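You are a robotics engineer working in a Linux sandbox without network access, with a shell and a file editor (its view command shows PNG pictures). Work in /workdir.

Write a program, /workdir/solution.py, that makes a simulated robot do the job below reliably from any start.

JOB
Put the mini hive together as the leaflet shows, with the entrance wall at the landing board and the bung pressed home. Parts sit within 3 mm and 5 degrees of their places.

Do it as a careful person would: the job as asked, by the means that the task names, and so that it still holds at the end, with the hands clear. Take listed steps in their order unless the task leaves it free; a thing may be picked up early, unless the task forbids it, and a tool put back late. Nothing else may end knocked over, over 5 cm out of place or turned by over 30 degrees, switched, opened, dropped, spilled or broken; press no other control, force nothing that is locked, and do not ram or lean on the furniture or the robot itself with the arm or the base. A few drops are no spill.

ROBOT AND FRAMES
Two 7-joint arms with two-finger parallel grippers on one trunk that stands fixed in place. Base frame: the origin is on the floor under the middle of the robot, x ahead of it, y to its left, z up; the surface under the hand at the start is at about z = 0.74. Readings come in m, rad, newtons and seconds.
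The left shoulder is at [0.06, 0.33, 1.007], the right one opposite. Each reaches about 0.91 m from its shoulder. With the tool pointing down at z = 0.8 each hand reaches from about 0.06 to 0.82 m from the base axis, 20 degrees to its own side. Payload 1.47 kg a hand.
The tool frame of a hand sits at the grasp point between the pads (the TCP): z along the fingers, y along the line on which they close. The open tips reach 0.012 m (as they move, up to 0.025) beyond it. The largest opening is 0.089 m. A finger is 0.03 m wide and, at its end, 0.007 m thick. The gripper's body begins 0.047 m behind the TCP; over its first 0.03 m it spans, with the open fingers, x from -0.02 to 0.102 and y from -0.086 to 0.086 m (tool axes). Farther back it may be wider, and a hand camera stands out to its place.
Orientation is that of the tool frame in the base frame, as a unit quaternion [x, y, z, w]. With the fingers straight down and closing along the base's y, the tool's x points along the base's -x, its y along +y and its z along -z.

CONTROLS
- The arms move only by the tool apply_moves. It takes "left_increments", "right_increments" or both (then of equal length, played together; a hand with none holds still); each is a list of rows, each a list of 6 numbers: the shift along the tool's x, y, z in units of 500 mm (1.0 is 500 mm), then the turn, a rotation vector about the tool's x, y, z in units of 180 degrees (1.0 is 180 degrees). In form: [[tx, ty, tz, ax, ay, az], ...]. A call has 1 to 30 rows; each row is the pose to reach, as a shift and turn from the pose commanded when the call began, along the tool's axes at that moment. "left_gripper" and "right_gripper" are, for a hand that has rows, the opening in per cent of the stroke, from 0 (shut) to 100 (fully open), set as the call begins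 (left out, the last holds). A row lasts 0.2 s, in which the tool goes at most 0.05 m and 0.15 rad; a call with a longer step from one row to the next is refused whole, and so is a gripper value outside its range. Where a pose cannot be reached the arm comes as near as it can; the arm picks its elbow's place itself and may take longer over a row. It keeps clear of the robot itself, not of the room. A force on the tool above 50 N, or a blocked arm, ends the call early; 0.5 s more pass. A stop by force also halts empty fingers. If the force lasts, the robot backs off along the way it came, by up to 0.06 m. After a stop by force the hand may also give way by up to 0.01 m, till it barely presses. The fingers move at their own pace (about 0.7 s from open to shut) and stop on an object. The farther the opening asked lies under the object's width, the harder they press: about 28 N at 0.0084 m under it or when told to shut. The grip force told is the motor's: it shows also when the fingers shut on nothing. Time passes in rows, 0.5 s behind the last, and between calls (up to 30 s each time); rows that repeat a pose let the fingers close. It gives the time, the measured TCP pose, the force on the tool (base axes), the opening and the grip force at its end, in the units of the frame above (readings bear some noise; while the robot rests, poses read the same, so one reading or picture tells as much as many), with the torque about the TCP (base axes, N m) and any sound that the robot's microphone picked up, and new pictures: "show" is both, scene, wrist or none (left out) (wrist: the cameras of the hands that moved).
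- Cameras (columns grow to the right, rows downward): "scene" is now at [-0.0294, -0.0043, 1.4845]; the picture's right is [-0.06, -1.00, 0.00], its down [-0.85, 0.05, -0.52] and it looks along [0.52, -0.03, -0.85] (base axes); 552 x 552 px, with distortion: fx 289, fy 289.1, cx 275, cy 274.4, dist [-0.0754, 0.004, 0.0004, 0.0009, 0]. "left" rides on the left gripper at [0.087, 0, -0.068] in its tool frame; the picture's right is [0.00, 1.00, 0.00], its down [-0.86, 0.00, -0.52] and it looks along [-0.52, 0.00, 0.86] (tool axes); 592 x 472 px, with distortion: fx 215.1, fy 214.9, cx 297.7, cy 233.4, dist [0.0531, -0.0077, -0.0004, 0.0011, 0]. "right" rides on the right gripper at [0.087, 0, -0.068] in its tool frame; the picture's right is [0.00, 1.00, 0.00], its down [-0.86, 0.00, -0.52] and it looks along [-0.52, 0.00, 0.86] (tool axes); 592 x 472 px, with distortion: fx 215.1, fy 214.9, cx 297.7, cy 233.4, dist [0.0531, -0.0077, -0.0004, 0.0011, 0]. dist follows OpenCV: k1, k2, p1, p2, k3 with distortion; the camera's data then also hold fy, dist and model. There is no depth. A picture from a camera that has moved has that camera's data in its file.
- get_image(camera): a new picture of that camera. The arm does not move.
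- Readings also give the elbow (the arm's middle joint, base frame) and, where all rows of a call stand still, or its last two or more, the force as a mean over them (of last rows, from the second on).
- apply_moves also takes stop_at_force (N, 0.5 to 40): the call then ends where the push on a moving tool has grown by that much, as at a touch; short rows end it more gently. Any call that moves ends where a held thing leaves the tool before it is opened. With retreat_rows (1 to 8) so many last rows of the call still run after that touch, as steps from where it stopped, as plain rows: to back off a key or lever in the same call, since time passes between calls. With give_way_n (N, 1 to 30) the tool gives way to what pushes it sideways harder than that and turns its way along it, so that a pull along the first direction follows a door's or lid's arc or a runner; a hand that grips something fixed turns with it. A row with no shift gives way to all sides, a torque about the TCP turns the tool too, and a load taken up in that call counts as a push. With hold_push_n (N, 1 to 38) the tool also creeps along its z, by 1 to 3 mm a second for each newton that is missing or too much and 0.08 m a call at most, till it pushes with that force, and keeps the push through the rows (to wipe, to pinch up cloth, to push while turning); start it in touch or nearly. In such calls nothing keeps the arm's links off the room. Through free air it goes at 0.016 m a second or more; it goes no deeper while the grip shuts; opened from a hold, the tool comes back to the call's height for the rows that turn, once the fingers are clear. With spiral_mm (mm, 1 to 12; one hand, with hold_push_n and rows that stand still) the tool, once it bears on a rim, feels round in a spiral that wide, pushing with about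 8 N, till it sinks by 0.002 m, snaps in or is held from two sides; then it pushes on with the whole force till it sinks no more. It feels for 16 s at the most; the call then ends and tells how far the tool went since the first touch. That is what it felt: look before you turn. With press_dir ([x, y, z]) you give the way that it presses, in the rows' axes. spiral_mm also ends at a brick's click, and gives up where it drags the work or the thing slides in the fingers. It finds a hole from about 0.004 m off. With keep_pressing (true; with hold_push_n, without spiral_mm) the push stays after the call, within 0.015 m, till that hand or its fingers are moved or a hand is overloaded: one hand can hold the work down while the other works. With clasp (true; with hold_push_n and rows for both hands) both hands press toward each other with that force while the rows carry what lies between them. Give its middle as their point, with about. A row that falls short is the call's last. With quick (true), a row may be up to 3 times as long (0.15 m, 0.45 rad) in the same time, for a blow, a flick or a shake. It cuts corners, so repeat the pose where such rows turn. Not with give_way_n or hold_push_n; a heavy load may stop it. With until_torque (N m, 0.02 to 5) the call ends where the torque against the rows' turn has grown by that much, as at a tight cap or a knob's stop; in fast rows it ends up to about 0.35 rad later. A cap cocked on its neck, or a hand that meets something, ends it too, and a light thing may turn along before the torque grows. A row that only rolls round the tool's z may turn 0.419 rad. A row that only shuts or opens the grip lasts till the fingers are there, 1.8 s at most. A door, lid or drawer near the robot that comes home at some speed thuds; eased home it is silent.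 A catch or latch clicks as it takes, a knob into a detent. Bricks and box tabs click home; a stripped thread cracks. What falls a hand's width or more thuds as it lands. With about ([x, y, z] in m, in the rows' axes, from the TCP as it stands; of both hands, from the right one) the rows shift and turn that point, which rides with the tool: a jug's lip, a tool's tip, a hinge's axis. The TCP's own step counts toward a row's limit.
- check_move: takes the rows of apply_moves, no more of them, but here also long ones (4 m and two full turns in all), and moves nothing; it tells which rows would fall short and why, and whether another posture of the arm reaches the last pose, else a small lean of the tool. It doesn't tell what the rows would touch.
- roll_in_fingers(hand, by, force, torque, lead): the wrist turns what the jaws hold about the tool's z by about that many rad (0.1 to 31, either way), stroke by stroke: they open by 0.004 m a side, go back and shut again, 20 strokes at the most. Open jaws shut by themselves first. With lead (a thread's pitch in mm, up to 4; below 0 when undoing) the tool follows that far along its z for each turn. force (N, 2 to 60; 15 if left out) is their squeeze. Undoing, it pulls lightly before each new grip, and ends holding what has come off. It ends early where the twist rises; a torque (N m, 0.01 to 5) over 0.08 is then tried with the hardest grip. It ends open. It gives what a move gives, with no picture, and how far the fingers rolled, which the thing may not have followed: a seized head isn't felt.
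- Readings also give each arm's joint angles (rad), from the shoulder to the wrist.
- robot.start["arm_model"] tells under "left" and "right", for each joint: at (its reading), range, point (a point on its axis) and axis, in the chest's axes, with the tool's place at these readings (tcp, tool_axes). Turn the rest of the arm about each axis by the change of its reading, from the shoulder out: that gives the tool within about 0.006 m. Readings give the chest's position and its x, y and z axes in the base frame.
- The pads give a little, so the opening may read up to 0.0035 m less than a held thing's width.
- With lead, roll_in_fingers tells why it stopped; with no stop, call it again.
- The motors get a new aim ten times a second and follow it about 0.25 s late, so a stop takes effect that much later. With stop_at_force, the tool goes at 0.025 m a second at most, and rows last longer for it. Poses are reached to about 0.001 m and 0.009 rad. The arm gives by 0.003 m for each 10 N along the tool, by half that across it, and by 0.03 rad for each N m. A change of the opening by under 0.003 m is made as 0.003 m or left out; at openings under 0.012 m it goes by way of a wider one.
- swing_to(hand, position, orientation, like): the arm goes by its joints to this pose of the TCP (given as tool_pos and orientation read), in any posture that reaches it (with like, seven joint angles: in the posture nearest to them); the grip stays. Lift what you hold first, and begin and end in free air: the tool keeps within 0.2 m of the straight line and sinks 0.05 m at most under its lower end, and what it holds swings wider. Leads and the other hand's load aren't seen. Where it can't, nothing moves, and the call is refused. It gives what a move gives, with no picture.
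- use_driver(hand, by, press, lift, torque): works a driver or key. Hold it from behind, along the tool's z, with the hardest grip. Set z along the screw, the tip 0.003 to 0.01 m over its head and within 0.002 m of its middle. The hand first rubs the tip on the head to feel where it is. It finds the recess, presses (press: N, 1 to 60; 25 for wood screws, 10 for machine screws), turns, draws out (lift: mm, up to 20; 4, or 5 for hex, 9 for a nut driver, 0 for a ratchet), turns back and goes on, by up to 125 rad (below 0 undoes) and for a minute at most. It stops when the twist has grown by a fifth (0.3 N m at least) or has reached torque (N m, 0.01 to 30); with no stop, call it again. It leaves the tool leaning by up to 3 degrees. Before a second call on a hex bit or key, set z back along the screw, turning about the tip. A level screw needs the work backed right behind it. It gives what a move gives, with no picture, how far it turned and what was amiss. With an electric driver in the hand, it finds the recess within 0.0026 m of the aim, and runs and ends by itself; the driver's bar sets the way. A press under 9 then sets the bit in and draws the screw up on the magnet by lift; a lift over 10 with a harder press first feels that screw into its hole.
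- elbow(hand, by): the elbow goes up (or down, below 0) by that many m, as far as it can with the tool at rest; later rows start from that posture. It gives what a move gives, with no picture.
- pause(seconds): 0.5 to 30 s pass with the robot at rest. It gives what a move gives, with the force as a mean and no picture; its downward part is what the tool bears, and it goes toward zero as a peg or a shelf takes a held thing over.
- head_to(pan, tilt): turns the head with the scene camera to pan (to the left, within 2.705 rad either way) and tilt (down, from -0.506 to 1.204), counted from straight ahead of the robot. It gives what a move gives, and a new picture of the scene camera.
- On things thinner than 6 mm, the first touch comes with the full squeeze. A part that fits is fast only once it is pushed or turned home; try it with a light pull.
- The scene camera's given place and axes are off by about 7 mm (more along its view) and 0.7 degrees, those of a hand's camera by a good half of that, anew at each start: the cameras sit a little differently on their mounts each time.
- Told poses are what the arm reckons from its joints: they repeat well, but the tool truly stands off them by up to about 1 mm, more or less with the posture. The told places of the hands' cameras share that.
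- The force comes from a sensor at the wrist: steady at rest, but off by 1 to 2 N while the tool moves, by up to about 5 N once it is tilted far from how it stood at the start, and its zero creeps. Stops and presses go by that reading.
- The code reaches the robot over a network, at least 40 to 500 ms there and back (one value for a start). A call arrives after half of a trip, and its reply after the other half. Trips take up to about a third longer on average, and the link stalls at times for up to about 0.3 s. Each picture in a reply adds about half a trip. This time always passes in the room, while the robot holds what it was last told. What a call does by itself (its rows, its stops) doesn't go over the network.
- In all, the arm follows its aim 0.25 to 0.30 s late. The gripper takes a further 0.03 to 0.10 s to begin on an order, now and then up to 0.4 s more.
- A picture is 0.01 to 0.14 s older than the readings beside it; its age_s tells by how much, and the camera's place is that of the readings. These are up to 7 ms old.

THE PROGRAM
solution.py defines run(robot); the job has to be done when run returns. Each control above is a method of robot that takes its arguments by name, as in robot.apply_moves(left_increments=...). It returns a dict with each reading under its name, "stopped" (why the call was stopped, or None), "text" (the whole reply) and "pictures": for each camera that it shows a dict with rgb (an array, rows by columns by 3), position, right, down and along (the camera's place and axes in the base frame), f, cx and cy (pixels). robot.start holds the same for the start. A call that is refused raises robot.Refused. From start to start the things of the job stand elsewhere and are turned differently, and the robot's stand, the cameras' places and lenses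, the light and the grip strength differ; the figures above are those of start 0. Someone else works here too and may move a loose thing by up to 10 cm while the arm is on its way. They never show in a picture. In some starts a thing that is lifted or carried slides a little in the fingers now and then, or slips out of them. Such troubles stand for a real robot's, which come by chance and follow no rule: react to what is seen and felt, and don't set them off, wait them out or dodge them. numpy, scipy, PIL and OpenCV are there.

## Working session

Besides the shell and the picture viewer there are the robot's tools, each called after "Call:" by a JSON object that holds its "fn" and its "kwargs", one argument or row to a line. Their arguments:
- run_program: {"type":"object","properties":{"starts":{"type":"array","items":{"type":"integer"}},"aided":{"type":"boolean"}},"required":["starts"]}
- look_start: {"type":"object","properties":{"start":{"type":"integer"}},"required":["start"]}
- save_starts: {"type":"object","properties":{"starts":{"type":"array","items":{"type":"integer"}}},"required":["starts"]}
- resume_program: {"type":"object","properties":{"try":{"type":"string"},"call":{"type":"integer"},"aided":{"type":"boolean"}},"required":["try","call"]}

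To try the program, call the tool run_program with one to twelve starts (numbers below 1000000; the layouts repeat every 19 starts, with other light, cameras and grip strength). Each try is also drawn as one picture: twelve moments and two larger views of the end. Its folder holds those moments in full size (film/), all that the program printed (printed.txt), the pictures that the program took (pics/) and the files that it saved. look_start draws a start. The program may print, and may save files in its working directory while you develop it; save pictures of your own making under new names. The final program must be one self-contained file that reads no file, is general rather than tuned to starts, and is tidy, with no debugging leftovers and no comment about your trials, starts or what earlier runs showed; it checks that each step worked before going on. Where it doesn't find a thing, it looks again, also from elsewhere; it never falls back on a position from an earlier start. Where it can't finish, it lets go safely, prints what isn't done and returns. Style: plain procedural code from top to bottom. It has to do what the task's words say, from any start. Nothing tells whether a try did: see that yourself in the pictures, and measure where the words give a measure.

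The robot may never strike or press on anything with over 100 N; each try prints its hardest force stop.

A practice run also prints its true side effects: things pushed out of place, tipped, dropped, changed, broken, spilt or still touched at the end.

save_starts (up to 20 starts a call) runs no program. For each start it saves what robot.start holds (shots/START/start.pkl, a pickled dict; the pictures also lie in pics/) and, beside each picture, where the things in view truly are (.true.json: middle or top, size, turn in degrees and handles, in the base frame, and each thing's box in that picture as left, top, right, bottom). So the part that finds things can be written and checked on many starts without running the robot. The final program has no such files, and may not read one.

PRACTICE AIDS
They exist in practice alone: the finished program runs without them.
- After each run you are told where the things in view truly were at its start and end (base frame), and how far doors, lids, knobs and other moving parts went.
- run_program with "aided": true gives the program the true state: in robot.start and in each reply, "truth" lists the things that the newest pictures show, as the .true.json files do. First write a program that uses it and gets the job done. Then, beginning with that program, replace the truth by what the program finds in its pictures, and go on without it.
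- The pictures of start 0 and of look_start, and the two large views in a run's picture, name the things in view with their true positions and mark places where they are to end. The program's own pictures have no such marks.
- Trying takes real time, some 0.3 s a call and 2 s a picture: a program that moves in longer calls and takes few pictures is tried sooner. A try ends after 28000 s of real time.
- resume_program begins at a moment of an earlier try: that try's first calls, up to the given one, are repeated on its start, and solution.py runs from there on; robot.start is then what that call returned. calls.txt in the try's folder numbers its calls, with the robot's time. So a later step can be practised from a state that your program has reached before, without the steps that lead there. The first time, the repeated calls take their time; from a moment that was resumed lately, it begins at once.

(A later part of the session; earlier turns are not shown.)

```bash
cd /workdir; wc -l src/*.py dev/src_015/*.py; cat dev/build.sh; cat src/a_geometry.py src/b_kit.py
```

```text
   164 src/a_geometry.py
   138 src/b_kit.py
   167 src/c_vision.py
   185 src/d_search.py
   322 src/e_plan.py
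   144 src/f_motion.py
   130 src/g_look.py
   240 src/h_build.py
    20 src/z_run.py
   156 dev/src_015/a_geometry.py
   114 dev/src_015/b_kit.py
   167 dev/src_015/c_vision.py
    69 dev/src_015/d_search.py
   252 dev/src_015/e_plan.py
   144 dev/src_015/f_motion.py
   130 dev/src_015/g_look.py
   240 dev/src_015/h_build.py
    20 dev/src_015/z_run.py
  2802 total
#!/bin/bash
cd /workdir; cat src/*.py > solution.py; if [ "$1" != clean ] && [ -f dev/spy.py ]; then cat dev/spy.py >> solution.py; fi; python3 -c "import ast;ast.parse(open('solution.py').read())"
"""Put the mini hive together in the leaflet's order.

Every part is known as a set of convex solids. The program finds the parts by fitting the edges of
these models to its pictures, plans each grasp for reach and clearance, lines the held part up with
the hive by sight, sets it in by feel and looks again before it goes on.

Shapes are written in mm, everything else is in m, rad and N. Poses are 4 x 4 matrices.
"""
import contextlib
import itertools

import cv2
import numpy as np
from scipy.linalg import block_diag
from scipy.spatial import ConvexHull
from scipy.spatial.transform import Rotation

MM = 0.001
DEG = np.pi / 180
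X, Y, Z = np.eye(3)


# ---------------------------------------------------------------- poses

def shift(x=0.0, y=0.0, z=0.0):
    pose = np.eye(4)
    pose[:3, 3] = x, y, z
    return pose


def turn(rotvec):
    pose = np.eye(4)
    pose[:3, :3] = Rotation.from_rotvec(rotvec).as_matrix()
    return pose


def twist_pose(twist):
    return shift(*twist[:3]) @ turn(twist[3:])


def twist_between(a, b):
    """The shift and turn from pose a to pose b, in a's axes."""
    step = np.linalg.inv(a) @ b
    return np.r_[step[:3, 3], Rotation.from_matrix(step[:3, :3]).as_rotvec()]


def pose_errors(starts, ends):
    """The shifts and turns from many poses to as many others, along and about the base's axes."""
    turns = Rotation.from_matrix(ends[:, :3, :3] @ starts[:, :3, :3].transpose(0, 2, 1)).as_rotvec()
    return np.c_[ends[:, :3, 3] - starts[:, :3, 3], turns]


def error_between(a, b):
    return pose_errors(a[None], b[None])[0]


def apart(a, b, mm, degrees):
    errors = error_between(a, b)
    return np.linalg.norm(errors[:3]) > mm * MM or np.linalg.norm(errors[3:]) > degrees * DEG


def nudged(pose, errors):
    """The pose shifted along the base's axes, and turned about them on the spot."""
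    out = turn(errors[3:]) @ pose
    out[:3, 3] = pose[:3, 3] + errors[:3]
    return out


def placed(pose, points):
    return points @ pose[:3, :3].T + pose[:3, 3]


def raised(pose, height):
    return shift(z=height) @ pose


def upright(pose, height=None):
    """The pose without its tilt, at its own height or the given one."""
    return shift(*pose[:2, 3], pose[2, 3] if height is None else height) @ turn(Z * np.arctan2(pose[1, 0], pose[0, 0]))


def tilted(pose):
    return pose[2, 2] < np.cos(3 * DEG)


def unit(v):
    return v / np.maximum(np.linalg.norm(v, axis=-1, keepdims=True), 1e-12)


def doubt(mm, degrees, pivot=np.eye(4)):
    """How far a pose may be off along and about the axes of a pivot on it, as an inverse covariance."""
    back = pivot[:3, :3].T
    lever = np.block([[back, back @ np.cross(np.eye(3), pivot[:3, 3]).T], [np.zeros((3, 3)), back]])
    sizes = np.r_[np.broadcast_to(mm, 3) * MM, np.broadcast_to(degrees, 3) * DEG]
    return lever.T @ np.diag(1 / sizes ** 2) @ lever


# ---------------------------------------------------------------- solids and shapes

def solid(corners, plain=False):
    """A convex solid. A plain one hides and blocks things, but its edges are not looked for."""
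    corners = np.array(corners, float) * MM
    planes = np.unique(ConvexHull(corners).equations.round(7) + 0.0, axis=0)
    return {"corners": corners, "planes": planes, "plain": plain}


def box(xs, ys, zs, plain=False):
    return solid(list(itertools.product(xs, ys, zs)), plain)


def both(half):
    return -half, half


def drum(rings):
    """A body of revolution from (radius, height) pairs."""
    angles = np.arange(24) * 15 * DEG
    return solid([(r * np.cos(a), r * np.sin(a), z) for r, z in rings for a in angles])


def corners_of(solids):
    return np.concatenate([s["corners"] for s in solids])


def gap_to(solids, points):
    """Roughly the distance of each point from the solids; below 0 inside."""
    return np.min([(points @ s["planes"][:, :3].T + s["planes"][:, 3]).max(-1) for s in solids], axis=0)


def edges_of(body, spacing):
    """Rows of point, direction and the two face normals along a solid's edges."""
    planes, corners = body["planes"], body["corners"]
    on_plane = abs(corners @ planes[:, :3].T + planes[:, 3]) < 1e-6
    rows = []
    for i, j in itertools.combinations(range(len(planes)), 2):
        ends = corners[on_plane[:, i] & on_plane[:, j]]
        if len(ends) == 2:
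            count = int(np.ceil(np.linalg.norm(ends[1] - ends[0]) / spacing))
            for part in (np.arange(count) + 0.5) / count:
                rows.append([ends[0] + part * (ends[1] - ends[0]), unit(ends[1] - ends[0]), planes[i, :3], planes[j, :3]])
    return np.array(rows)


def shape(solids, marks=()):
    """Solids with the edges that a picture can show: outer ones, and the rims of marks and holes."""
    edges = [edges_of(s, 2.5 * MM) for s in solids if not s["plain"]]
    edges = np.concatenate(edges) if edges else np.zeros((0, 4, 3))
    point, first, second = edges[:, 0], edges[:, 2], edges[:, 3]
    into_first = unit(first * (first * second).sum(1, keepdims=True) - second)
    into_second = unit(second * (first * second).sum(1, keepdims=True) - first)
    keep = np.ones(len(edges), bool)
    if len(edges):
        for probe in (first + into_first, second + into_second):
            keep &= gap_to(solids, point + 0.15 * MM * probe) > 0
    rows = [edges[keep]]
    for outline, normal in marks:
        outline = np.array(outline, float) * MM
        for a, b in zip(outline, np.roll(outline, -1, axis=0)):
            count = int(np.ceil(np.linalg.norm(b - a) / (2.5 * MM)))
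            rows.append([[a + (k + 0.5) / count * (b - a), unit(b - a), normal, normal] for k in range(count)])
    corners = corners_of(solids)
    return {"solids": solids, "edges": np.concatenate(rows), "low": corners.min(0), "high": corners.max(0)}


# ---------------------------------------------------------------- the kit
# Each part stands on z = 0 of its own frame, turned as it sits in the hive: x points from the
# landing board to the back wall.

def board_shape():
    """The work board with the rails of its holders and of the floor's jig."""
    rails = [box((-130, -120), (2, 78), (0, 11))]
    for s in (-1, 1):
        rails += [box((x + 5.6 * s, x + 14 * s), ys, (0, 16)) for x in (50, 130) for ys in ((165, 195), (275, 305))]
        rails += [box((50, 130), (y + 5.6 * s, y + 14 * s), (0, 16)) for y in (361, 413)]
        rails += [box((-125, -65), (y + 12 * s, y + 18 * s), (0, 10)) for y in range(181, 406, 56)]
        rails += [box((20, 120), (104.5 * s, 114 * s), (0, 8)), box((70 + 74.5 * s, 70 + 82 * s), both(70), (0, 8))]
    return shape([box(both(180), both(440), (-10, 0))] + [{**rail, "plain": True} for rail in rails])


def floor_shape():
    solids = [box(both(73.8), both(103.8), (0, 22)), box((-112, -73.8), both(54.7), (12, 22))]
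    for sx, sy in itertools.product((-1, 1), repeat=2):
        for xs, ys in (((67.6, 73.8), (80.2, 103.8)), ((50.2, 67.6), (97.6, 103.8)),
                       ((56.4, 67.6), (86.4, 97.6)), ((50.2, 56.4), (80.2, 86.4))):
            solids.append(box(sx * np.array(xs), sy * np.array(ys), (22, 127)))
    for sy in (-1, 1):
        for xs, ys in (((-84.6, -81.6), (28.6, 39.6)), ((-76.6, -73.6), (28.6, 39.6)), ((-81.6, -76.6), (35.8, 39.6))):
            solids.append(box(xs, sy * np.array(ys), (22, 40)))
    return shape(solids)


def long_wall_shape(inward):
    notch = 14 if inward > 0 else 0
    solids = [box(both(5), both(85.6), (notch, 105)), box((5 * inward, 13 * inward), both(78.5), (79, 90))]
    solids += [box(both(5), (25.5 * sy, 85.6 * sy), (0, notch)) for sy in (-1, 1) if notch]
    for low, high in ((8.8, 23.2), (40.8, 55.2), (72.8, 78.5)):
        for sy in (-1, 1):
            base = itertools.product((5 * inward, 13 * inward), (sy * low, sy * high), (90, 94))
            top = itertools.product((7.5 * inward, 10.5 * inward), (sy * (low + 2.5), sy * (high - 2.5)), (98,))
            solids.append(solid([*base, *top], plain=True))
    badge = [(-5, 24 * np.cos(a), 62 + 24 * np.sin(a)) for a in np.arange(6) * 60 * DEG]
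    return shape(solids, [(badge, -X)] if inward > 0 else [])


def gate_shape():
    teeth = [box(both(2), (low * sy, high * sy), (0, 8)) for low, high in ((4, 8), (16, 20), (27, 35)) for sy in (-1, 1)]
    return shape([box(both(2), both(35), (8, 40))] + teeth)


def frame_shape():
    solids = [box(both(55.8), both(8), (82, 94)), box(both(38), both(2), (6, 82), plain=True),
              box(both(38), both(8), (0, 6), plain=True)]
    return shape(solids + [box((38 * sx, 44 * sx), both(10), (0, 82)) for sx in (-1, 1)])


def feeder_shape():
    slots = [([(8 * sx, -4, 94), (36 * sx, -4, 94), (36 * sx, 4, 94), (8 * sx, 4, 94)], Z) for sx in (-1, 1)]
    return shape([box(both(55.8), both(8), (82, 94)), box(both(44), both(11), (0, 82))], slots)


def crown_shape():
    battens = [box(both(66.3), (42.4 * sy, 56 * sy), (8, 22)) for sy in (-1, 1)]
    hole = [(13.4 * np.cos(a), 13.4 * np.sin(a), 8) for a in np.arange(24) * 15 * DEG]
    return shape([box(both(72.4), both(102.4), (0, 8))] + battens, [(hole, Z)])


def roof_shape():
    slopes = [(x, y, z) for x, z in ((-85, 38), (-85, 40), (0, 68), (85, 40), (85, 38)) for y in both(118)]
    return shape([box(both(80.5), both(112.5), (0, 38)), solid(slopes), box(both(8), both(118), (64, 82))])


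SHAPES = {
    "board": board_shape(),
    "hive floor": floor_shape(),
    "entrance wall": long_wall_shape(1),
    "plain long wall": long_wall_shape(-1),
    "short wall": shape([box(both(55.6), both(5), (0, 105))]),
    "entrance gate": gate_shape(),
    "wax frame": frame_shape(),
    "frame feeder": feeder_shape(),
    "crown board": crown_shape(),
    "cork bung": shape([drum(((18, 6.7), (18, 17.5), (16.5, 19))), drum(((11.7, 0), (13, 6.7)))]),
    "hive roof": roof_shape(),
}

# name: kind, its holder on the work board (None for loose things), its place on the hive floor
PARTS = {
    "entrance wall": ("entrance wall", (50, 235), (-62, 0, 22)),
    "plain long wall": ("plain long wall", (130, 235), (62, 0, 22)),
    "first short wall": ("short wall", (90, 361), (0, -92, 22)),
    "second short wall": ("short wall", (90, 413), (0, 92, 22)),
    "entrance gate": ("entrance gate", (-125, 40), (-79.1, 0, 22)),
    "first wax frame": ("wax frame", (-95, 405), (0, 64, 30)),
    "second wax frame": ("wax frame", (-95, 349), (0, 32, 30)),
    "third wax frame": ("wax frame", (-95, 293), (0, 0, 30)),
    "fourth wax frame": ("wax frame", (-95, 237), (0, -32, 30)),
    "frame feeder": ("frame feeder", (-95, 181), (0, -64, 30)),
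    "crown board": ("crown board", None, (0, 0, 127)),
    "cork bung": ("cork bung", None, (0, 0, 128.5)),
    "hive roof": ("hive roof", None, (0, 0, 115.5)),
}
# kind: the least and greatest hue and the least saturation of its paint, and the middle and half size of what is painted
YELLOW, GREEN = (28, 52, 0.8), (60, 160, 0.33)
PAINTS = {
    "entrance wall": (YELLOW, (0, 0, 52.5), (5, 85.6, 52.5)),
    "plain long wall": (YELLOW, (0, 0, 52.5), (5, 85.6, 52.5)),
    "short wall": (YELLOW, (0, 0, 52.5), (55.6, 5, 52.5)),
    "entrance gate": (GREEN, (0, 0, 21), (2, 35, 19)),
    "wax frame": (YELLOW, (0, 0, 44), (37, 2, 37)),
    "frame feeder": (GREEN, (0, 0, 47), (45, 11, 47)),
}
JIG = shift(0.07, 0, 0)
TABLE_HEIGHT = 0.74


# ---------------------------------------------------------------- the gripper, in the tool frame

FULL_OPENING = 0.0888
CAMERA_SPOT, CAMERA_SLANT = np.array([0.087, 0, -0.068]), 31


def tip_reach(opening):
    """How far the fingertips stand beyond the TCP; they swing on links of 55 mm."""
    return np.sqrt(0.055 ** 2 - (opening / 2 - 0.0089) ** 2) - 0.030


def gripper_solids(opening):
    half, tip = opening / 2 / MM, tip_reach(opening) / MM
    shell = [(x, y, z) for xs, z in (((-23, 25), -46), ((-30, 37), -56), ((-38, 40), -160)) for x in xs for y in both(53)]
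    solids = [solid(shell), box((-59, -30), both(19), (-123, -82))]
    for s in (-1, 1):
        link = [(x, s * (half + y), tip - z) for x in both(16) for y, z in ((0, 40), (19, 42), (19, 75), (0, 75))]
        elbow = [(x, s * (half + y), tip - z) for x in both(8) for y, z in ((15, 42), (53, 66), (45, 85), (10, 70))]
        solids += [box(both(16), (s * half, s * (half + 7)), (tip - 40, tip)),
                   box(both(9), (s * half, s * (half + 13.5)), (tip - 45, tip - 10)), solid(link), solid(elbow)]
    return solids


CAMERA_BODY = [box((72, 112), both(16), (-100, -60)), box((35, 90), both(8), (-125, -85))]
WRIST_BODY = [box(both(45), both(45), (-250, -160))]
```

```bash
cd /workdir; cat src/c_vision.py
```

```text
# ---------------------------------------------------------------- seeing

def new_view(picture, camera, blockers=()):
    """A picture without distortion, with its camera's told pose and the solids that ride before it."""
    height, width = picture["rgb"].shape[:2]
    lens = np.array([[picture["f"], 0, picture["cx"]], [0, picture.get("fy", picture["f"]), picture["cy"]], [0, 0, 1]])
    bend = np.array(picture.get("dist", np.zeros(5)), float)
    cols, rows = cv2.initUndistortRectifyMap(lens, bend, None, lens, (width, height), cv2.CV_32FC1)
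    image = cv2.remap(picture["rgb"].astype(np.float32), cols, rows, cv2.INTER_CUBIC, borderMode=cv2.BORDER_REPLICATE)
    told = shift(*picture["position"])
    told[:3, :3] = Rotation.from_matrix(np.array([picture["right"], picture["down"], picture["along"]]).T).as_matrix()
    return {"image": image.clip(0, 255), "inside": (cols > 2) & (cols < width - 3) & (rows > 2) & (rows < height - 3),
            "lens": lens, "told": told, "camera": camera, "own": np.eye(4), "blockers": list(blockers)}


def eye_of(world, view):
    return view["told"] @ world["mount"][view["camera"]] @ view["own"]


def project(view, eye, points):
    ahead = (points - eye[:3, 3]) @ eye[:3, :3]
    depth = np.where(ahead[..., 2:] > 0.01, ahead[..., 2:], 1e-6)
    return ahead[..., :2] / depth * view["lens"].diagonal()[:2] + view["lens"][:2, 2]


def in_picture(view, pixels):
    height, width = view["inside"].shape
    cols = np.rint(pixels[..., 0].clip(0, width - 1)).astype(int)
    rows = np.rint(pixels[..., 1].clip(0, height - 1)).astype(int)
    return view["inside"][rows, cols] & (cols > 0) & (cols < width - 1) & (rows > 0) & (rows < height - 1)


def hidden(origin, points, bodies):
    """Which points lie behind one of the bodies, each given as (solids, pose)."""
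    out = np.zeros(len(points), bool)
    for solids, pose in bodies:
        back = np.linalg.inv(pose)
        start, ends = placed(back, origin), placed(back, points)
        for body in solids:
            before = body["planes"][:, :3] @ start + body["planes"][:, 3]
            change = body["planes"][:, :3] @ (ends - start).T
            change[abs(change) < 1e-12] = 1e-12
            crossing = -before[:, None] / change
            enter = np.where(change < 0, crossing, 0).max(0)
            leave = np.where(change > 0, crossing, 1).min(0)
            out |= enter < leave
    return out


def bodies_of(world, leave_out=()):
    return [(t["shape"]["solids"], t["pose"]) for name, t in world["things"].items() if name not in leave_out]


def seen_edges(world, view, name, anywhere=False):
    """The points of a thing's edges that this view shows, in its own frame, and the edges' directions.

    With anywhere, the picture's border and the fingers before the camera do not count.
    """
    thing, eye = world["things"][name], eye_of(world, view)
    pose, edges = thing["pose"], thing["shape"]["edges"]
    sight = unit(placed(np.linalg.inv(pose), eye[:3, 3]) - edges[:, 0])
    first, second = (edges[:, 2] * sight).sum(1), (edges[:, 3] * sight).sum(1)
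    bend = (edges[:, 2] * edges[:, 3]).sum(1)
    shows = (np.maximum(first, second) > 0) & ((bend < 0.9) | (bend > 0.9999) | (first * second < 0))
    edges = edges[shows & (anywhere | in_picture(view, project(view, eye, placed(pose, edges[:, 0]))))]
    outward = unit(edges[:, 2] + edges[:, 3])
    points = placed(pose, edges[:, 0] + 0.4 * MM * outward)
    edges = edges[~hidden(eye[:3, 3], points, bodies_of(world) + ([] if anywhere else view["blockers"]))]
    return edges[:, 0], edges[:, 1]


def edge_pixels(view, eye, pose, points, directions):
    """Where edge points fall in the picture, and the edges' normals there."""
    pixels = project(view, eye, placed(pose, points))
    along = project(view, eye, placed(pose, points + MM * directions)) - pixels
    length = np.linalg.norm(along, axis=-1)
    along = unit(along)
    return pixels, np.stack([-along[..., 1], along[..., 0]], -1), length


def find_steps(view, pixels, normals, reach):
    """Steps of colour across each edge point: the offsets in pixels and strengths of the four best."""
    offsets = np.arange(-reach - 1.5, reach + 1.6, 0.5)
    along = np.stack([normals[:, 1], -normals[:, 0]], -1)
    profile = 0
    for k in (-2, -1, 0, 1, 2):
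        at = (pixels[:, None] + k * along[:, None] + offsets[None, :, None] * normals[:, None]).astype(np.float32)
        profile = profile + cv2.remap(view["image"], at[..., 0], at[..., 1], cv2.INTER_CUBIC) / 5
    slope = np.linalg.norm(profile[:, 4:] + profile[:, 3:-1] - profile[:, 1:-3] - profile[:, :-4], axis=2) / 3
    left, mid, right = slope[:, :-2], slope[:, 1:-1], slope[:, 2:]
    strength = np.where((mid > left) & (mid >= right), mid, 0)
    where = offsets[3:-3] + 0.25 * (left - right) / np.minimum(left - 2 * mid + right, -1e-6)
    best = np.argsort(-strength, axis=1)[:, :4]
    return np.take_along_axis(where, best, 1), np.take_along_axis(strength, best, 1)


def measure(world, view, name, reach):
    """Match a thing's edges with steps of colour within reach pixels."""
    points, directions = seen_edges(world, view, name)
    pixels, normals, length = edge_pixels(view, eye_of(world, view), world["things"][name]["pose"], points, directions)
    keep = length > 0.25
    if keep.sum() < 5:
        return None
    offsets, strength = find_steps(view, pixels[keep], normals[keep], reach)
    trust = np.clip((strength - 1.5) / 6, 0, 1) * np.sqrt(strength / np.maximum(strength.max(1, keepdims=True), 1e-6))
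    return {"view": view, "name": name, "points": points[keep], "normals": normals[keep], "trust": trust,
            "marks": (pixels[keep] * normals[keep]).sum(1, keepdims=True) + offsets,
            "share": np.minimum(length[keep] * 2.5 / 5, 1)}


def misfit(world, match, width):
    """Per edge point: the distance in pixels to the likeliest step, its weight, and its slope in space."""
    view, eye = match["view"], eye_of(world, match["view"])
    points = placed(world["things"][match["name"]]["pose"], match["points"])
    now = (project(view, eye, points) * match["normals"]).sum(1)
    slope = np.stack([((project(view, eye, points + 1e-5 * axis) * match["normals"]).sum(1) - now) / 1e-5 for axis in (X, Y, Z)], 1)
    off = match["marks"] - now[:, None]
    weight = match["trust"] / (1 + (off / width) ** 2) ** 2
    best = weight.argmax(1)[:, None]
    return np.take_along_axis(off, best, 1)[:, 0], np.take_along_axis(weight, best, 1)[:, 0], points, slope


def twist_slope(pose, points, slope):
    return np.c_[slope @ pose[:3, :3], np.cross(points - pose[:3, 3], slope) @ pose[:3, :3]]


def fit(world, views, doubts, reaches=(5, 3), mounts=(), drifts=()):
    """Move the things named in doubts, each within its doubt, till their edges lie on the pictures'.

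    The seats of the cameras named in mounts are found too, and the own error of each (view, doubt) in drifts.
    Returns, per thing, the share of its visible edges that the pictures bear out, and their amount.
    """
    unknowns = [(world["things"][name], "pose", firm) for name, firm in doubts.items()]
    slot = {name: k for k, name in enumerate(doubts)}
    for camera in mounts:
        slot[camera] = len(unknowns)
        unknowns.append((world["mount"], camera, doubt(5, 0.6)))
    for view, firm in drifts:
        slot[id(view)] = len(unknowns)
        unknowns.append((view, "own", firm))
    first = [holder[key].copy() if key == "pose" else np.eye(4) for holder, key, _ in unknowns]
    firmness = block_diag(*[firm for _, _, firm in unknowns])
    for reach in reaches:
        matches = [m for m in (measure(world, v, name, reach) for v in views for name in doubts) if m]
        for width in np.geomspace(reach * 0.7, max(reach * 0.25, 0.7), 5):
            normal = firmness.copy()
            pull = -firmness @ np.concatenate([twist_between(a, holder[key]) for a, (holder, key, _) in zip(first, unknowns)])
            for match in matches:
                off, weight, points, slope = misfit(world, match, width)
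                rows, slots = [twist_slope(world["things"][match["name"]]["pose"], points, slope)], [slot[match["name"]]]
                for key in (match["view"]["camera"], id(match["view"])):
                    if key in slot:
                        rows.append(-twist_slope(eye_of(world, match["view"]), points, slope))
                        slots.append(slot[key])
                rows, index = np.hstack(rows), np.concatenate([6 * k + np.arange(6) for k in slots])
                weighted = rows * (weight * match["share"] / width ** 2)[:, None]
                normal[np.ix_(index, index)] += weighted.T @ rows
                pull[index] += weighted.T @ off
            for (holder, key, _), step in zip(unknowns, np.linalg.solve(normal, pull).reshape(-1, 6)):
                holder[key] = holder[key] @ twist_pose(step)
    found, total = dict.fromkeys(doubts, 0.0), dict.fromkeys(doubts, 0.0)
    for match in matches:
        found[match["name"]] += misfit(world, match, 1.5)[1] @ match["share"]
        total[match["name"]] += match["share"].sum()
    return {name: (found[name] / max(total[name], 1.0), total[name]) for name in doubts}
```

```bash
cd /workdir; cat src/d_search.py src/g_look.py
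```

```text
# ---------------------------------------------------------------- searching

def edge_maps(view, tolerance):
    """For eight directions: how much more clearly than usual an edge runs within tolerance pixels."""
    image = cv2.GaussianBlur(np.sqrt(view["image"] + 4), (0, 0), 0.9)
    right, down = (cv2.Sobel(image, cv2.CV_32F, dx, 1 - dx, scale=1 / 8) for dx in (1, 0))
    steps = [np.linalg.norm(right * np.cos(a) + down * np.sin(a), axis=2) for a in np.arange(8) * np.pi / 8]
    disc = cv2.getStructuringElement(cv2.MORPH_ELLIPSE, (2 * tolerance + 1,) * 2)
    maps = []
    for k in range(8):
        clear = (steps[k] - 2 * steps[k - 4]).clip(0).astype(np.float32)
        near = cv2.GaussianBlur(cv2.dilate(clear / (clear + 0.15), disc), (0, 0), 0.6 * tolerance)
        maps.append((near - cv2.blur(near, (41, 41))) * view["inside"])
    return np.array(maps)


def grid(reach, step):
    """Shifts that fill a box of this reach along x, y and z."""
    return step * np.array(list(itertools.product(*(range(-round(r / step), round(r / step) + 1) for r in reach))))


def likely_poses(world, views, name, poses, shifts, tolerance, count):
    """Among all these poses under all these shifts, the few that the pictures' edges bear out best."""
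    trial = {"mount": world["mount"], "things": {name: dict(world["things"][name])}}
    scores = np.zeros((len(poses), len(shifts)))
    for view in views:
        maps, eye = edge_maps(view, tolerance), eye_of(world, view)
        for k, pose in enumerate(poses):
            trial["things"][name]["pose"] = pose
            points, directions = seen_edges(trial, view, name, anywhere=True)
            thinned = np.linspace(0, len(points) - 1, min(len(points), 120)).astype(int)
            points, directions = points[thinned], directions[thinned]
            _, normals, length = edge_pixels(view, eye, pose, points, directions)
            turned = np.rint(np.arctan2(normals[:, 1], normals[:, 0]) * 8 / np.pi).astype(int) % 8
            to_pixels = eye[:3, :3] @ view["lens"].T
            at = ((placed(pose, points) - eye[:3, 3]) @ to_pixels).T.astype(np.float32)[:, None]
            cols, rows, depth = at + (shifts @ to_pixels).T.astype(np.float32)[..., None]
            depth = depth.clip(1e-4)
            cols = (cols / depth + 0.5).clip(0, maps.shape[2] - 1).astype(np.int32)
            rows = (rows / depth + 0.5).clip(0, maps.shape[1] - 1).astype(np.int32)
            scores[k] += maps[turned, rows, cols] @ length.clip(0, 2) / max(length.clip(0, 2).sum(), 1e-6)
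    best = []
    for flat in np.argsort(-scores, axis=None)[:400]:
        k, m = np.unravel_index(flat, scores.shape)
        pose = shift(*shifts[m]) @ poses[k]
        if all((abs(twist_between(other, pose)) > np.repeat((0.012, 0.25), 3)).any() for other in best):
            best.append(pose)
        if len(best) == count:
            break
    return best


def fits_from(world, views, name, poses, firm, reach):
    """Fit a thing from each of these poses; gives the ratings with the poses that came of it."""
    thing, results = world["things"][name], []
    for pose in poses:
        thing["pose"] = pose
        results.append((fit(world, views, {name: firm}, (reach, 3))[name], thing["pose"]))
    return results


def search(world, views, name, poses, shifts, firm, tolerance=2, count=4):
    """Put a thing at the pose that fits the pictures best; returns how well it fits, as fit does."""
    likely = likely_poses(world, views, name, poses, shifts, tolerance, count)
    results = fits_from(world, views, name, likely, firm, 2 * tolerance + 1)
    rating, world["things"][name]["pose"] = max(results, key=lambda r: r[0][0] * r[0][1] / (r[0][1] + 15))
    return rating


def paint_map(world, view, name):
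    """Above 0 where a picture shows a part's paint, below 0 where it does not, and 0 where that tells nothing."""
    paint, eye = PAINTS[PARTS[name][0]][0], eye_of(world, view)
    hue, saturation, _ = cv2.split(cv2.cvtColor(cv2.GaussianBlur(view["image"] / 255, (0, 0), 1), cv2.COLOR_RGB2HSV))
    rows, cols = np.mgrid[1:hue.shape[0]:3, 1:hue.shape[1]:3]
    ends = placed(eye, np.stack([cols, rows, np.ones_like(cols)], -1).reshape(-1, 3) @ np.linalg.inv(view["lens"]).T)
    unlike = ["hive floor"] + [other for other, (kind, _, _) in PARTS.items() if kind not in PAINTS or PAINTS[kind][0] != paint]
    covered, taken = (cv2.resize(hidden(eye[:3, 3], ends, bodies_of(world, ["board", name] + left_out) + view["blockers"])
                                 .reshape(rows.shape).astype(np.float32), hue.shape[::-1]) > 0 for left_out in ([], unlike))
    painted = (hue > paint[0]) & (hue < paint[1]) & (saturation > paint[2])
    return np.where(painted, 1.0 * ~taken, -0.6 * ~covered) * view["inside"]


def box_faces(middle, half):
    """Points all over a box, and the outward area that each stands for."""
    points, areas = [], []
    for axis, side in itertools.product(np.eye(3), (-1, 1)):
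        counts = np.where((axis > 0) | (half == half.min()), 1, 5)
        face = np.array(list(itertools.product(*((2 * np.arange(n) + 1) / n - 1 for n in counts)))) + side * axis
        points += list(middle + face * half)
        areas += [4 * side * axis * half.prod() / half / len(face)] * len(face)
    return np.array(points), np.array(areas)


def pixels_of(view, eye, poses, points):
    """For many poses at once: the columns, rows and depths of a thing's points."""
    to_pixels = (view["lens"] @ np.linalg.inv(eye)[:3] @ poses).astype(np.float32)
    cols, rows, depth = (to_pixels[..., :3] @ points.T.astype(np.float32) + to_pixels[..., 3:]).transpose(1, 0, 2)
    depth = depth.clip(0.05)
    return cols / depth, rows / depth, depth


def pick(maps, cols, rows, *layers):
    return maps[(*layers, (rows + 0.5).clip(0, maps.shape[-2] - 1).astype(int), (cols + 0.5).clip(0, maps.shape[-1] - 1).astype(int))]


def support(view, eye, poses, edges, steps, faces, paints):
    """For many poses at once: how well a picture's edges and paint bear each one out."""
    seen_from = ((eye[:3, 3] - poses[:, :3, 3])[:, None] @ poses[:, :3, :3])[:, 0]
    distance = np.linalg.norm(seen_from, axis=1)
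    cols, rows, _ = pixels_of(view, eye, poses, edges[:, 0])
    to_cols, to_rows, _ = pixels_of(view, eye, poses, edges[:, 0] + MM * edges[:, 1])
    turned = np.rint(np.arctan2(to_cols - cols, rows - to_rows) * 8 / np.pi).astype(int) % 8
    shows = np.maximum(*(seen_from @ edges[:, k].T - (edges[:, k] * edges[:, 0]).sum(1) for k in (2, 3))) > 0
    score = (pick(steps, cols, rows, turned) * shows).sum(1) / (shows.sum(1) + 10)
    if faces is not None:
        points, areas = faces
        facing = (seen_from @ areas.T - (areas * points).sum(1)).clip(0) / distance[:, None] / np.linalg.norm(areas, axis=1).sum()
        score += 2 * (pick(paints, *pixels_of(view, eye, poses, points)[:2]) * facing).sum(1)
    return score


def tumbled_poses(world, views, name, last, reach):
    """The likeliest poses of a part that lies anyhow within reach of where it was last.

    Random poses that rest on the board or the hive are thinned to the best and scattered again, ever more finely.
    """
    body, kind, dice = world["things"][name]["shape"], PARTS[name][0], np.random.default_rng(0)
    middle, corners = (body["low"] + body["high"]) / 2, corners_of(body["solids"])
    edges = body["edges"][np.linspace(0, len(body["edges"]) - 1, 110).astype(int)]
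    faces = box_faces(*np.array(PAINTS[kind][1:]) * MM) if kind in PAINTS else None
    paints = [paint_map(world, view, name) if faces else view["inside"] * 0.0 for view in views]
    hive = world["things"]["hive floor"]["pose"][:3, 3]
    places = np.c_[placed(last, middle)[:2] + dice.uniform(-reach, reach, (60000, 2)), dice.uniform(-0.01, 0.02, 60000)]
    places[::4, 2] = dice.uniform(0, 0.15, 15000)
    quaternions = dice.normal(size=(len(places), 4))
    quaternions[1::4, :2], places[1::4, 2] = 0, 0
    turns = Rotation.from_quat(quaternions)
    for spread in np.geomspace(1, 0.06, 12):
        poses = np.tile(np.eye(4), (len(places), 1, 1))
        poses[:, :3, :3] = turns.as_matrix()
        poses[:, :2, 3] = places[:, :2] - poses[:, :2, :3] @ middle
        poses[:, 2, 3] = hive[2] + places[:, 2] - (poses[:, 2, :3] @ corners.T).min(1)
        scores = sum(support(view, eye_of(world, view), poses, edges, edge_maps(view, round(2 + 5 * spread)), faces,
                             cv2.GaussianBlur(paint, (0, 0), 2 + 4 * spread)) for view, paint in zip(views, paints))
        ceiling = np.where((abs(places[:, :2] - hive[:2]) < (0.1, 0.13)).all(1), 0.15, 0.02)
        scores[(places[:, 2] < -0.012) | (places[:, 2] > ceiling)] = -np.inf
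        order, leaders = np.argsort(-scores)[:3000], []
        while len(order) and len(leaders) < 8 + 200 * spread:
            leaders.append(order[0])
            errors = pose_errors(poses[order[:1]].repeat(len(order), 0), poses[order])
            order = order[(np.linalg.norm(errors[:, :3], axis=1) > 0.015) | (np.linalg.norm(errors[:, 3:], axis=1) > 0.3)]
        parents = np.resize(leaders, 12000)
        scatter = spread * (np.arange(len(parents)) >= len(leaders))[:, None]
        places = places[parents] + dice.normal(0, 0.012, (len(parents), 3)) * scatter * (1, 1, 0.5)
        turns = Rotation.from_rotvec(dice.normal(0, 0.25, (len(parents), 3)) * scatter) * turns[parents]
    return poses[leaders[:8]]


def evidence(result):
    """By how much a fit's edges are borne out more often than not; standing upright counts for a little."""
    (share, amount), pose = result
    return amount * (share - 0.5 + 0.01 * pose[2, 2] + 0.03 * (pose[2, 2] > 0.99999))


def search_tumbled(world, views, name, last, reach):
    """Like search, for a part that may lie on any side. Its flips look much alike, so all are tried."""
    body, ground = world["things"][name]["shape"], world["things"]["board"]["pose"][2, 3]
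    middle, thin = shift(z=body["high"][2] / 2), np.eye(3)[np.argmin(body["high"] - body["low"])]
    results = fits_from(world, views, name, tumbled_poses(world, views, name, last, reach), doubt(5, 5, middle), 5)
    best = max(results, key=evidence)[1] @ middle
    flips = [best @ turn(thin * a * DEG) @ turn(Z * b * DEG) @ np.linalg.inv(middle) for a in (0, 90, 180, 270) for b in (0, 180)]
    results += fits_from(world, views, name, flips, doubt(5, 5, middle), 5)
    stands = [upright(pose @ middle, ground + middle[2, 3]) @ np.linalg.inv(middle) for _, pose in sorted(results, key=evidence)[-4:]]
    results += fits_from(world, views, name, stands, doubt((5, 5, 0.5), (0.03, 0.03, 5)), 5)
    rating, world["things"][name]["pose"] = max(results, key=evidence)
    return rating


def packed_kit():
    """The work board with the hive floor and the parts in their holders, as one shape."""
    members = [(SHAPES["board"], np.eye(4)), (SHAPES["hive floor"], JIG)]
    members += [(SHAPES[kind], shift(*np.array(holder) * MM)) for kind, holder, _ in PARTS.values() if holder]
    solids = [solid(placed(pose, s["corners"]) / MM) for member, pose in members for s in member["solids"]]
    edges = np.concatenate([member["edges"] + np.outer((1, 0, 0, 0), pose[:3, 3]) for member, pose in members])
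    return {"solids": solids, "edges": edges}
# ---------------------------------------------------------------- looking about

# Views for the left hand, mirrored for the right: the spot on the board, the heading and the slant.
SURVEY = ((0.03, 0.05, -30, 48), (-0.06, 0.16, 0, 10), (0.02, 0.24, 35, 31), (-0.03, 0.1, 95, 20),
          (0.05, 0.05, 60, 31), (0, 0.1, 10, 31), (0.05, 0, -60, 20))


def look(job, camera):
    hands = [(gripper_solids(opening_of(job, hand)) + CAMERA_BODY * (hand != camera), tool_of(job, hand)) for hand in HANDS]
    view = new_view(job["robot"].get_image(camera=camera)["pictures"][camera], camera, hands)
    if camera in HANDS:
        # Counted from the tool's reading, what is seen lies where the tool will find it.
        view["told"][:3, 3] = placed(tool_of(job, camera), CAMERA_SPOT)
    return view


def look_at(job, hand, target, heading, slant):
    """A view of a point from about this heading and slant (degrees), or None if it is out of reach."""
    goals, extra = [], []
    for more_heading, more_slant, back in itertools.product((0, -25, 25, -50, 50), (0, -14, 14), (0, 0.05)):
        tool = turn(Z * (heading + more_heading) * DEG) @ turn(Y * (180 + CAMERA_SLANT - slant - more_slant) * DEG)
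        sight = tool[:3, :3] @ turn(-Y * CAMERA_SLANT * DEG)[:3, 2]
        lens = tool[:3, :3] @ CAMERA_SPOT
        height = job["world"]["things"]["board"]["pose"][2, 3] + TRAVEL_HEIGHT + lens[2] - target[2]
        tool[:3, 3] = target + sight * height / sight[2] - lens - back * X
        goals.append(tool)
        extra.append((more_heading / 20) ** 2 + (more_slant / 10) ** 2 + 20 * back)
    return look(job, hand) if travel_to_one_of(job, hand, goals, extra) else None


def borne_out(rating, least=0.55):
    return rating[0] > least and rating[1] > 8


def find_kit(job):
    """Find the work board roughly, with the head camera."""
    world = {"mount": job["world"]["mount"], "things": {"kit": {"shape": packed_kit()}}}
    poses = [shift(0.5, 0, TABLE_HEIGHT + 0.01) @ turn(Z * a * DEG) for a in range(-30, 31, 3)]
    view = new_view(job["reading"]["pictures"]["scene"], "scene")
    for pan, tilt in ((0, 1.0), (-0.3, 0.9), (0.3, 0.9), (0, 0.7)):
        if borne_out(search(world, [view], "kit", poses, grid((0.24, 0.36, 0), 0.008), doubt(10, (1, 1, 3))), 0.68):
            return world
        for hand in HANDS:
            glide(job, hand, shift(0.22, 0.47 * SIDE[hand], 1.08) @ turn(Y * np.pi))
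        job["reading"] = job["robot"].head_to(pan=pan, tilt=tilt)
        view = look(job, "scene")
    raise Mishap("the kit is not to be seen")


def survey(job):
    """Find the kit, and from several views of it how each hand's camera sits on its mount."""
    world, kit_world = job["world"], find_kit(job)
    kit, views = kit_world["things"]["kit"], []
    kit["pose"] = upright(kit["pose"], TABLE_HEIGHT + 0.01)
    world["things"]["board"] = {"shape": SHAPES["board"], "pose": kit["pose"]}
    for hand in ("right", "left"):
        take_turn(job, hand)
        side, seen = SIDE[hand], 0
        for x, y, heading, slant in SURVEY:
            view = seen < 4 and look_at(job, hand, placed(kit["pose"], np.array([x, y * side, 0.05])), heading * side, slant)
            if not view:
                continue
            known, reach = kit["pose"], 0.02 if views else 0.036
            rating = search(kit_world, [view], "kit", [known @ turn(Z * a * DEG) for a in (-2, 0, 2)], grid((reach, reach, 0.016), 0.004), doubt(10, 1.5), 3, 3)
            if borne_out(rating, 0.68):
                known = known if views else kit["pose"]
                view["own"] = np.linalg.inv(view["told"]) @ known @ np.linalg.inv(kit["pose"]) @ view["told"]
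                views.append(view)
                seen += 1
            kit["pose"] = known
        if seen < 3:
            raise Mishap(f"the {hand} hand's camera does not show the kit")
    fit(kit_world, views, {"kit": doubt(10, 1.5)}, (3, 3, 3), HANDS, [(view, doubt(0.5, 0.07)) for view in views])
    world["things"]["board"]["pose"] = board = upright(kit["pose"])
    world["things"]["hive floor"] = {"shape": SHAPES["hive floor"], "pose": board @ JIG}
    for name, (kind, holder, _) in PARTS.items():
        if holder:
            world["things"][name] = {"shape": SHAPES[kind], "pose": board @ shift(*np.array(holder) * MM)}
    for name in ("hive roof", "crown board", "cork bung"):
        world["things"][name] = {"shape": SHAPES[name], "pose": board}
        if not locate(world, views[1::2], name, board, (0.24, 0.5, 0)):
            find_again(job, name)


def locate(world, views, name, spot, reach):
    """Search the pictures for a part that lies loose within reach of a spot."""
    rest = upright(spot, world["things"]["board"]["pose"][2, 3])
    if name == "cork bung":
        poses = [raised(rest, -0.003)] + [raised(rest, 0.007) @ turn(Z * a * DEG) @ turn(Y * tilt * DEG) @ shift(z=-0.0095)
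                                          for tilt in (40, 80) for a in range(0, 360, 45)]
        step, firm = 0.005, doubt(8, (20, 20, 1), shift(z=0.01))
    else:
        poses = [rest @ turn(Z * a * DEG) for a in range(0, 360 if len(seats_of(world, name)) == 1 else 180, 5)]
        step, firm = 0.008, doubt((8, 8, 3), (2, 2, 5))
    shifts, size = grid(reach, step), world["things"][name]["shape"]["high"][:2].min()
    for solids, pose in bodies_of(world, ("board", name)):
        shifts = shifts[gap_to(solids, placed(np.linalg.inv(pose), rest[:3, 3] + 5 * MM * Z + shifts)) > max(size - 0.01, 0.015)]
    rating = search(world, views, name, poses, shifts, firm, 3)
    return borne_out(find_bung_tilt(world, views) if name == "cork bung" else rating)


def find_bung_tilt(world, views):
    """The bung's outline hardly shows its tilt: try many about its middle, and favour those in which it can rest."""
    bung, middle, results = world["things"]["cork bung"], shift(z=0.0095), []
    spot, corners = shift(*(bung["pose"] @ middle)[:3, 3]), np.concatenate([s["corners"] for s in bung["shape"]["solids"]])
    ground, back = SHAPES["board"]["solids"] + ROOM, np.linalg.inv(world["things"]["board"]["pose"])
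    for tilt, heading in [(0, 0), *itertools.product((15, 30, 45, 60, 85), range(0, 360, 45))]:
        bung["pose"] = spot @ turn(Z * heading * DEG) @ turn(Y * tilt * DEG) @ np.linalg.inv(middle)
        share, amount = fit(world, views, {"cork bung": doubt(3, (10, 10, 1) if tilt else 0.1, middle)})["cork bung"]
        afloat = abs(gap_to(ground, placed(back @ bung["pose"], corners)).min())
        results.append(((share - 20 * afloat + 0.04 * (tilt == 0), amount), bung["pose"]))
    rating, bung["pose"] = max(results, key=lambda r: r[0])
    return rating


def find_again(job, name):
    """Look for a part from several sides: around where it was, then all over the board."""
    world = job["world"]
    board, last = world["things"]["board"]["pose"], world["things"][name]["pose"]
    for spot, reach in [(last, 0.13)] + [(board @ shift(y=y), 0.24) for y in (-0.28, 0, 0.28)]:
        hand = "left" if spot[1, 3] > 0 else "right"
        take_turn(job, hand)
        set_fingers(job, hand, FULL_OPENING)
        views = [look_at(job, hand, spot[:3, 3], heading, slant) for heading, slant in ((0, 12), (-50, 28), (50, 28))]
        if locate(world, [v for v in views if v], name, spot, (reach, reach, 0)):
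            return
    world["things"][name]["pose"] = last
    raise Mishap(f"the {name} is not to be seen")
```

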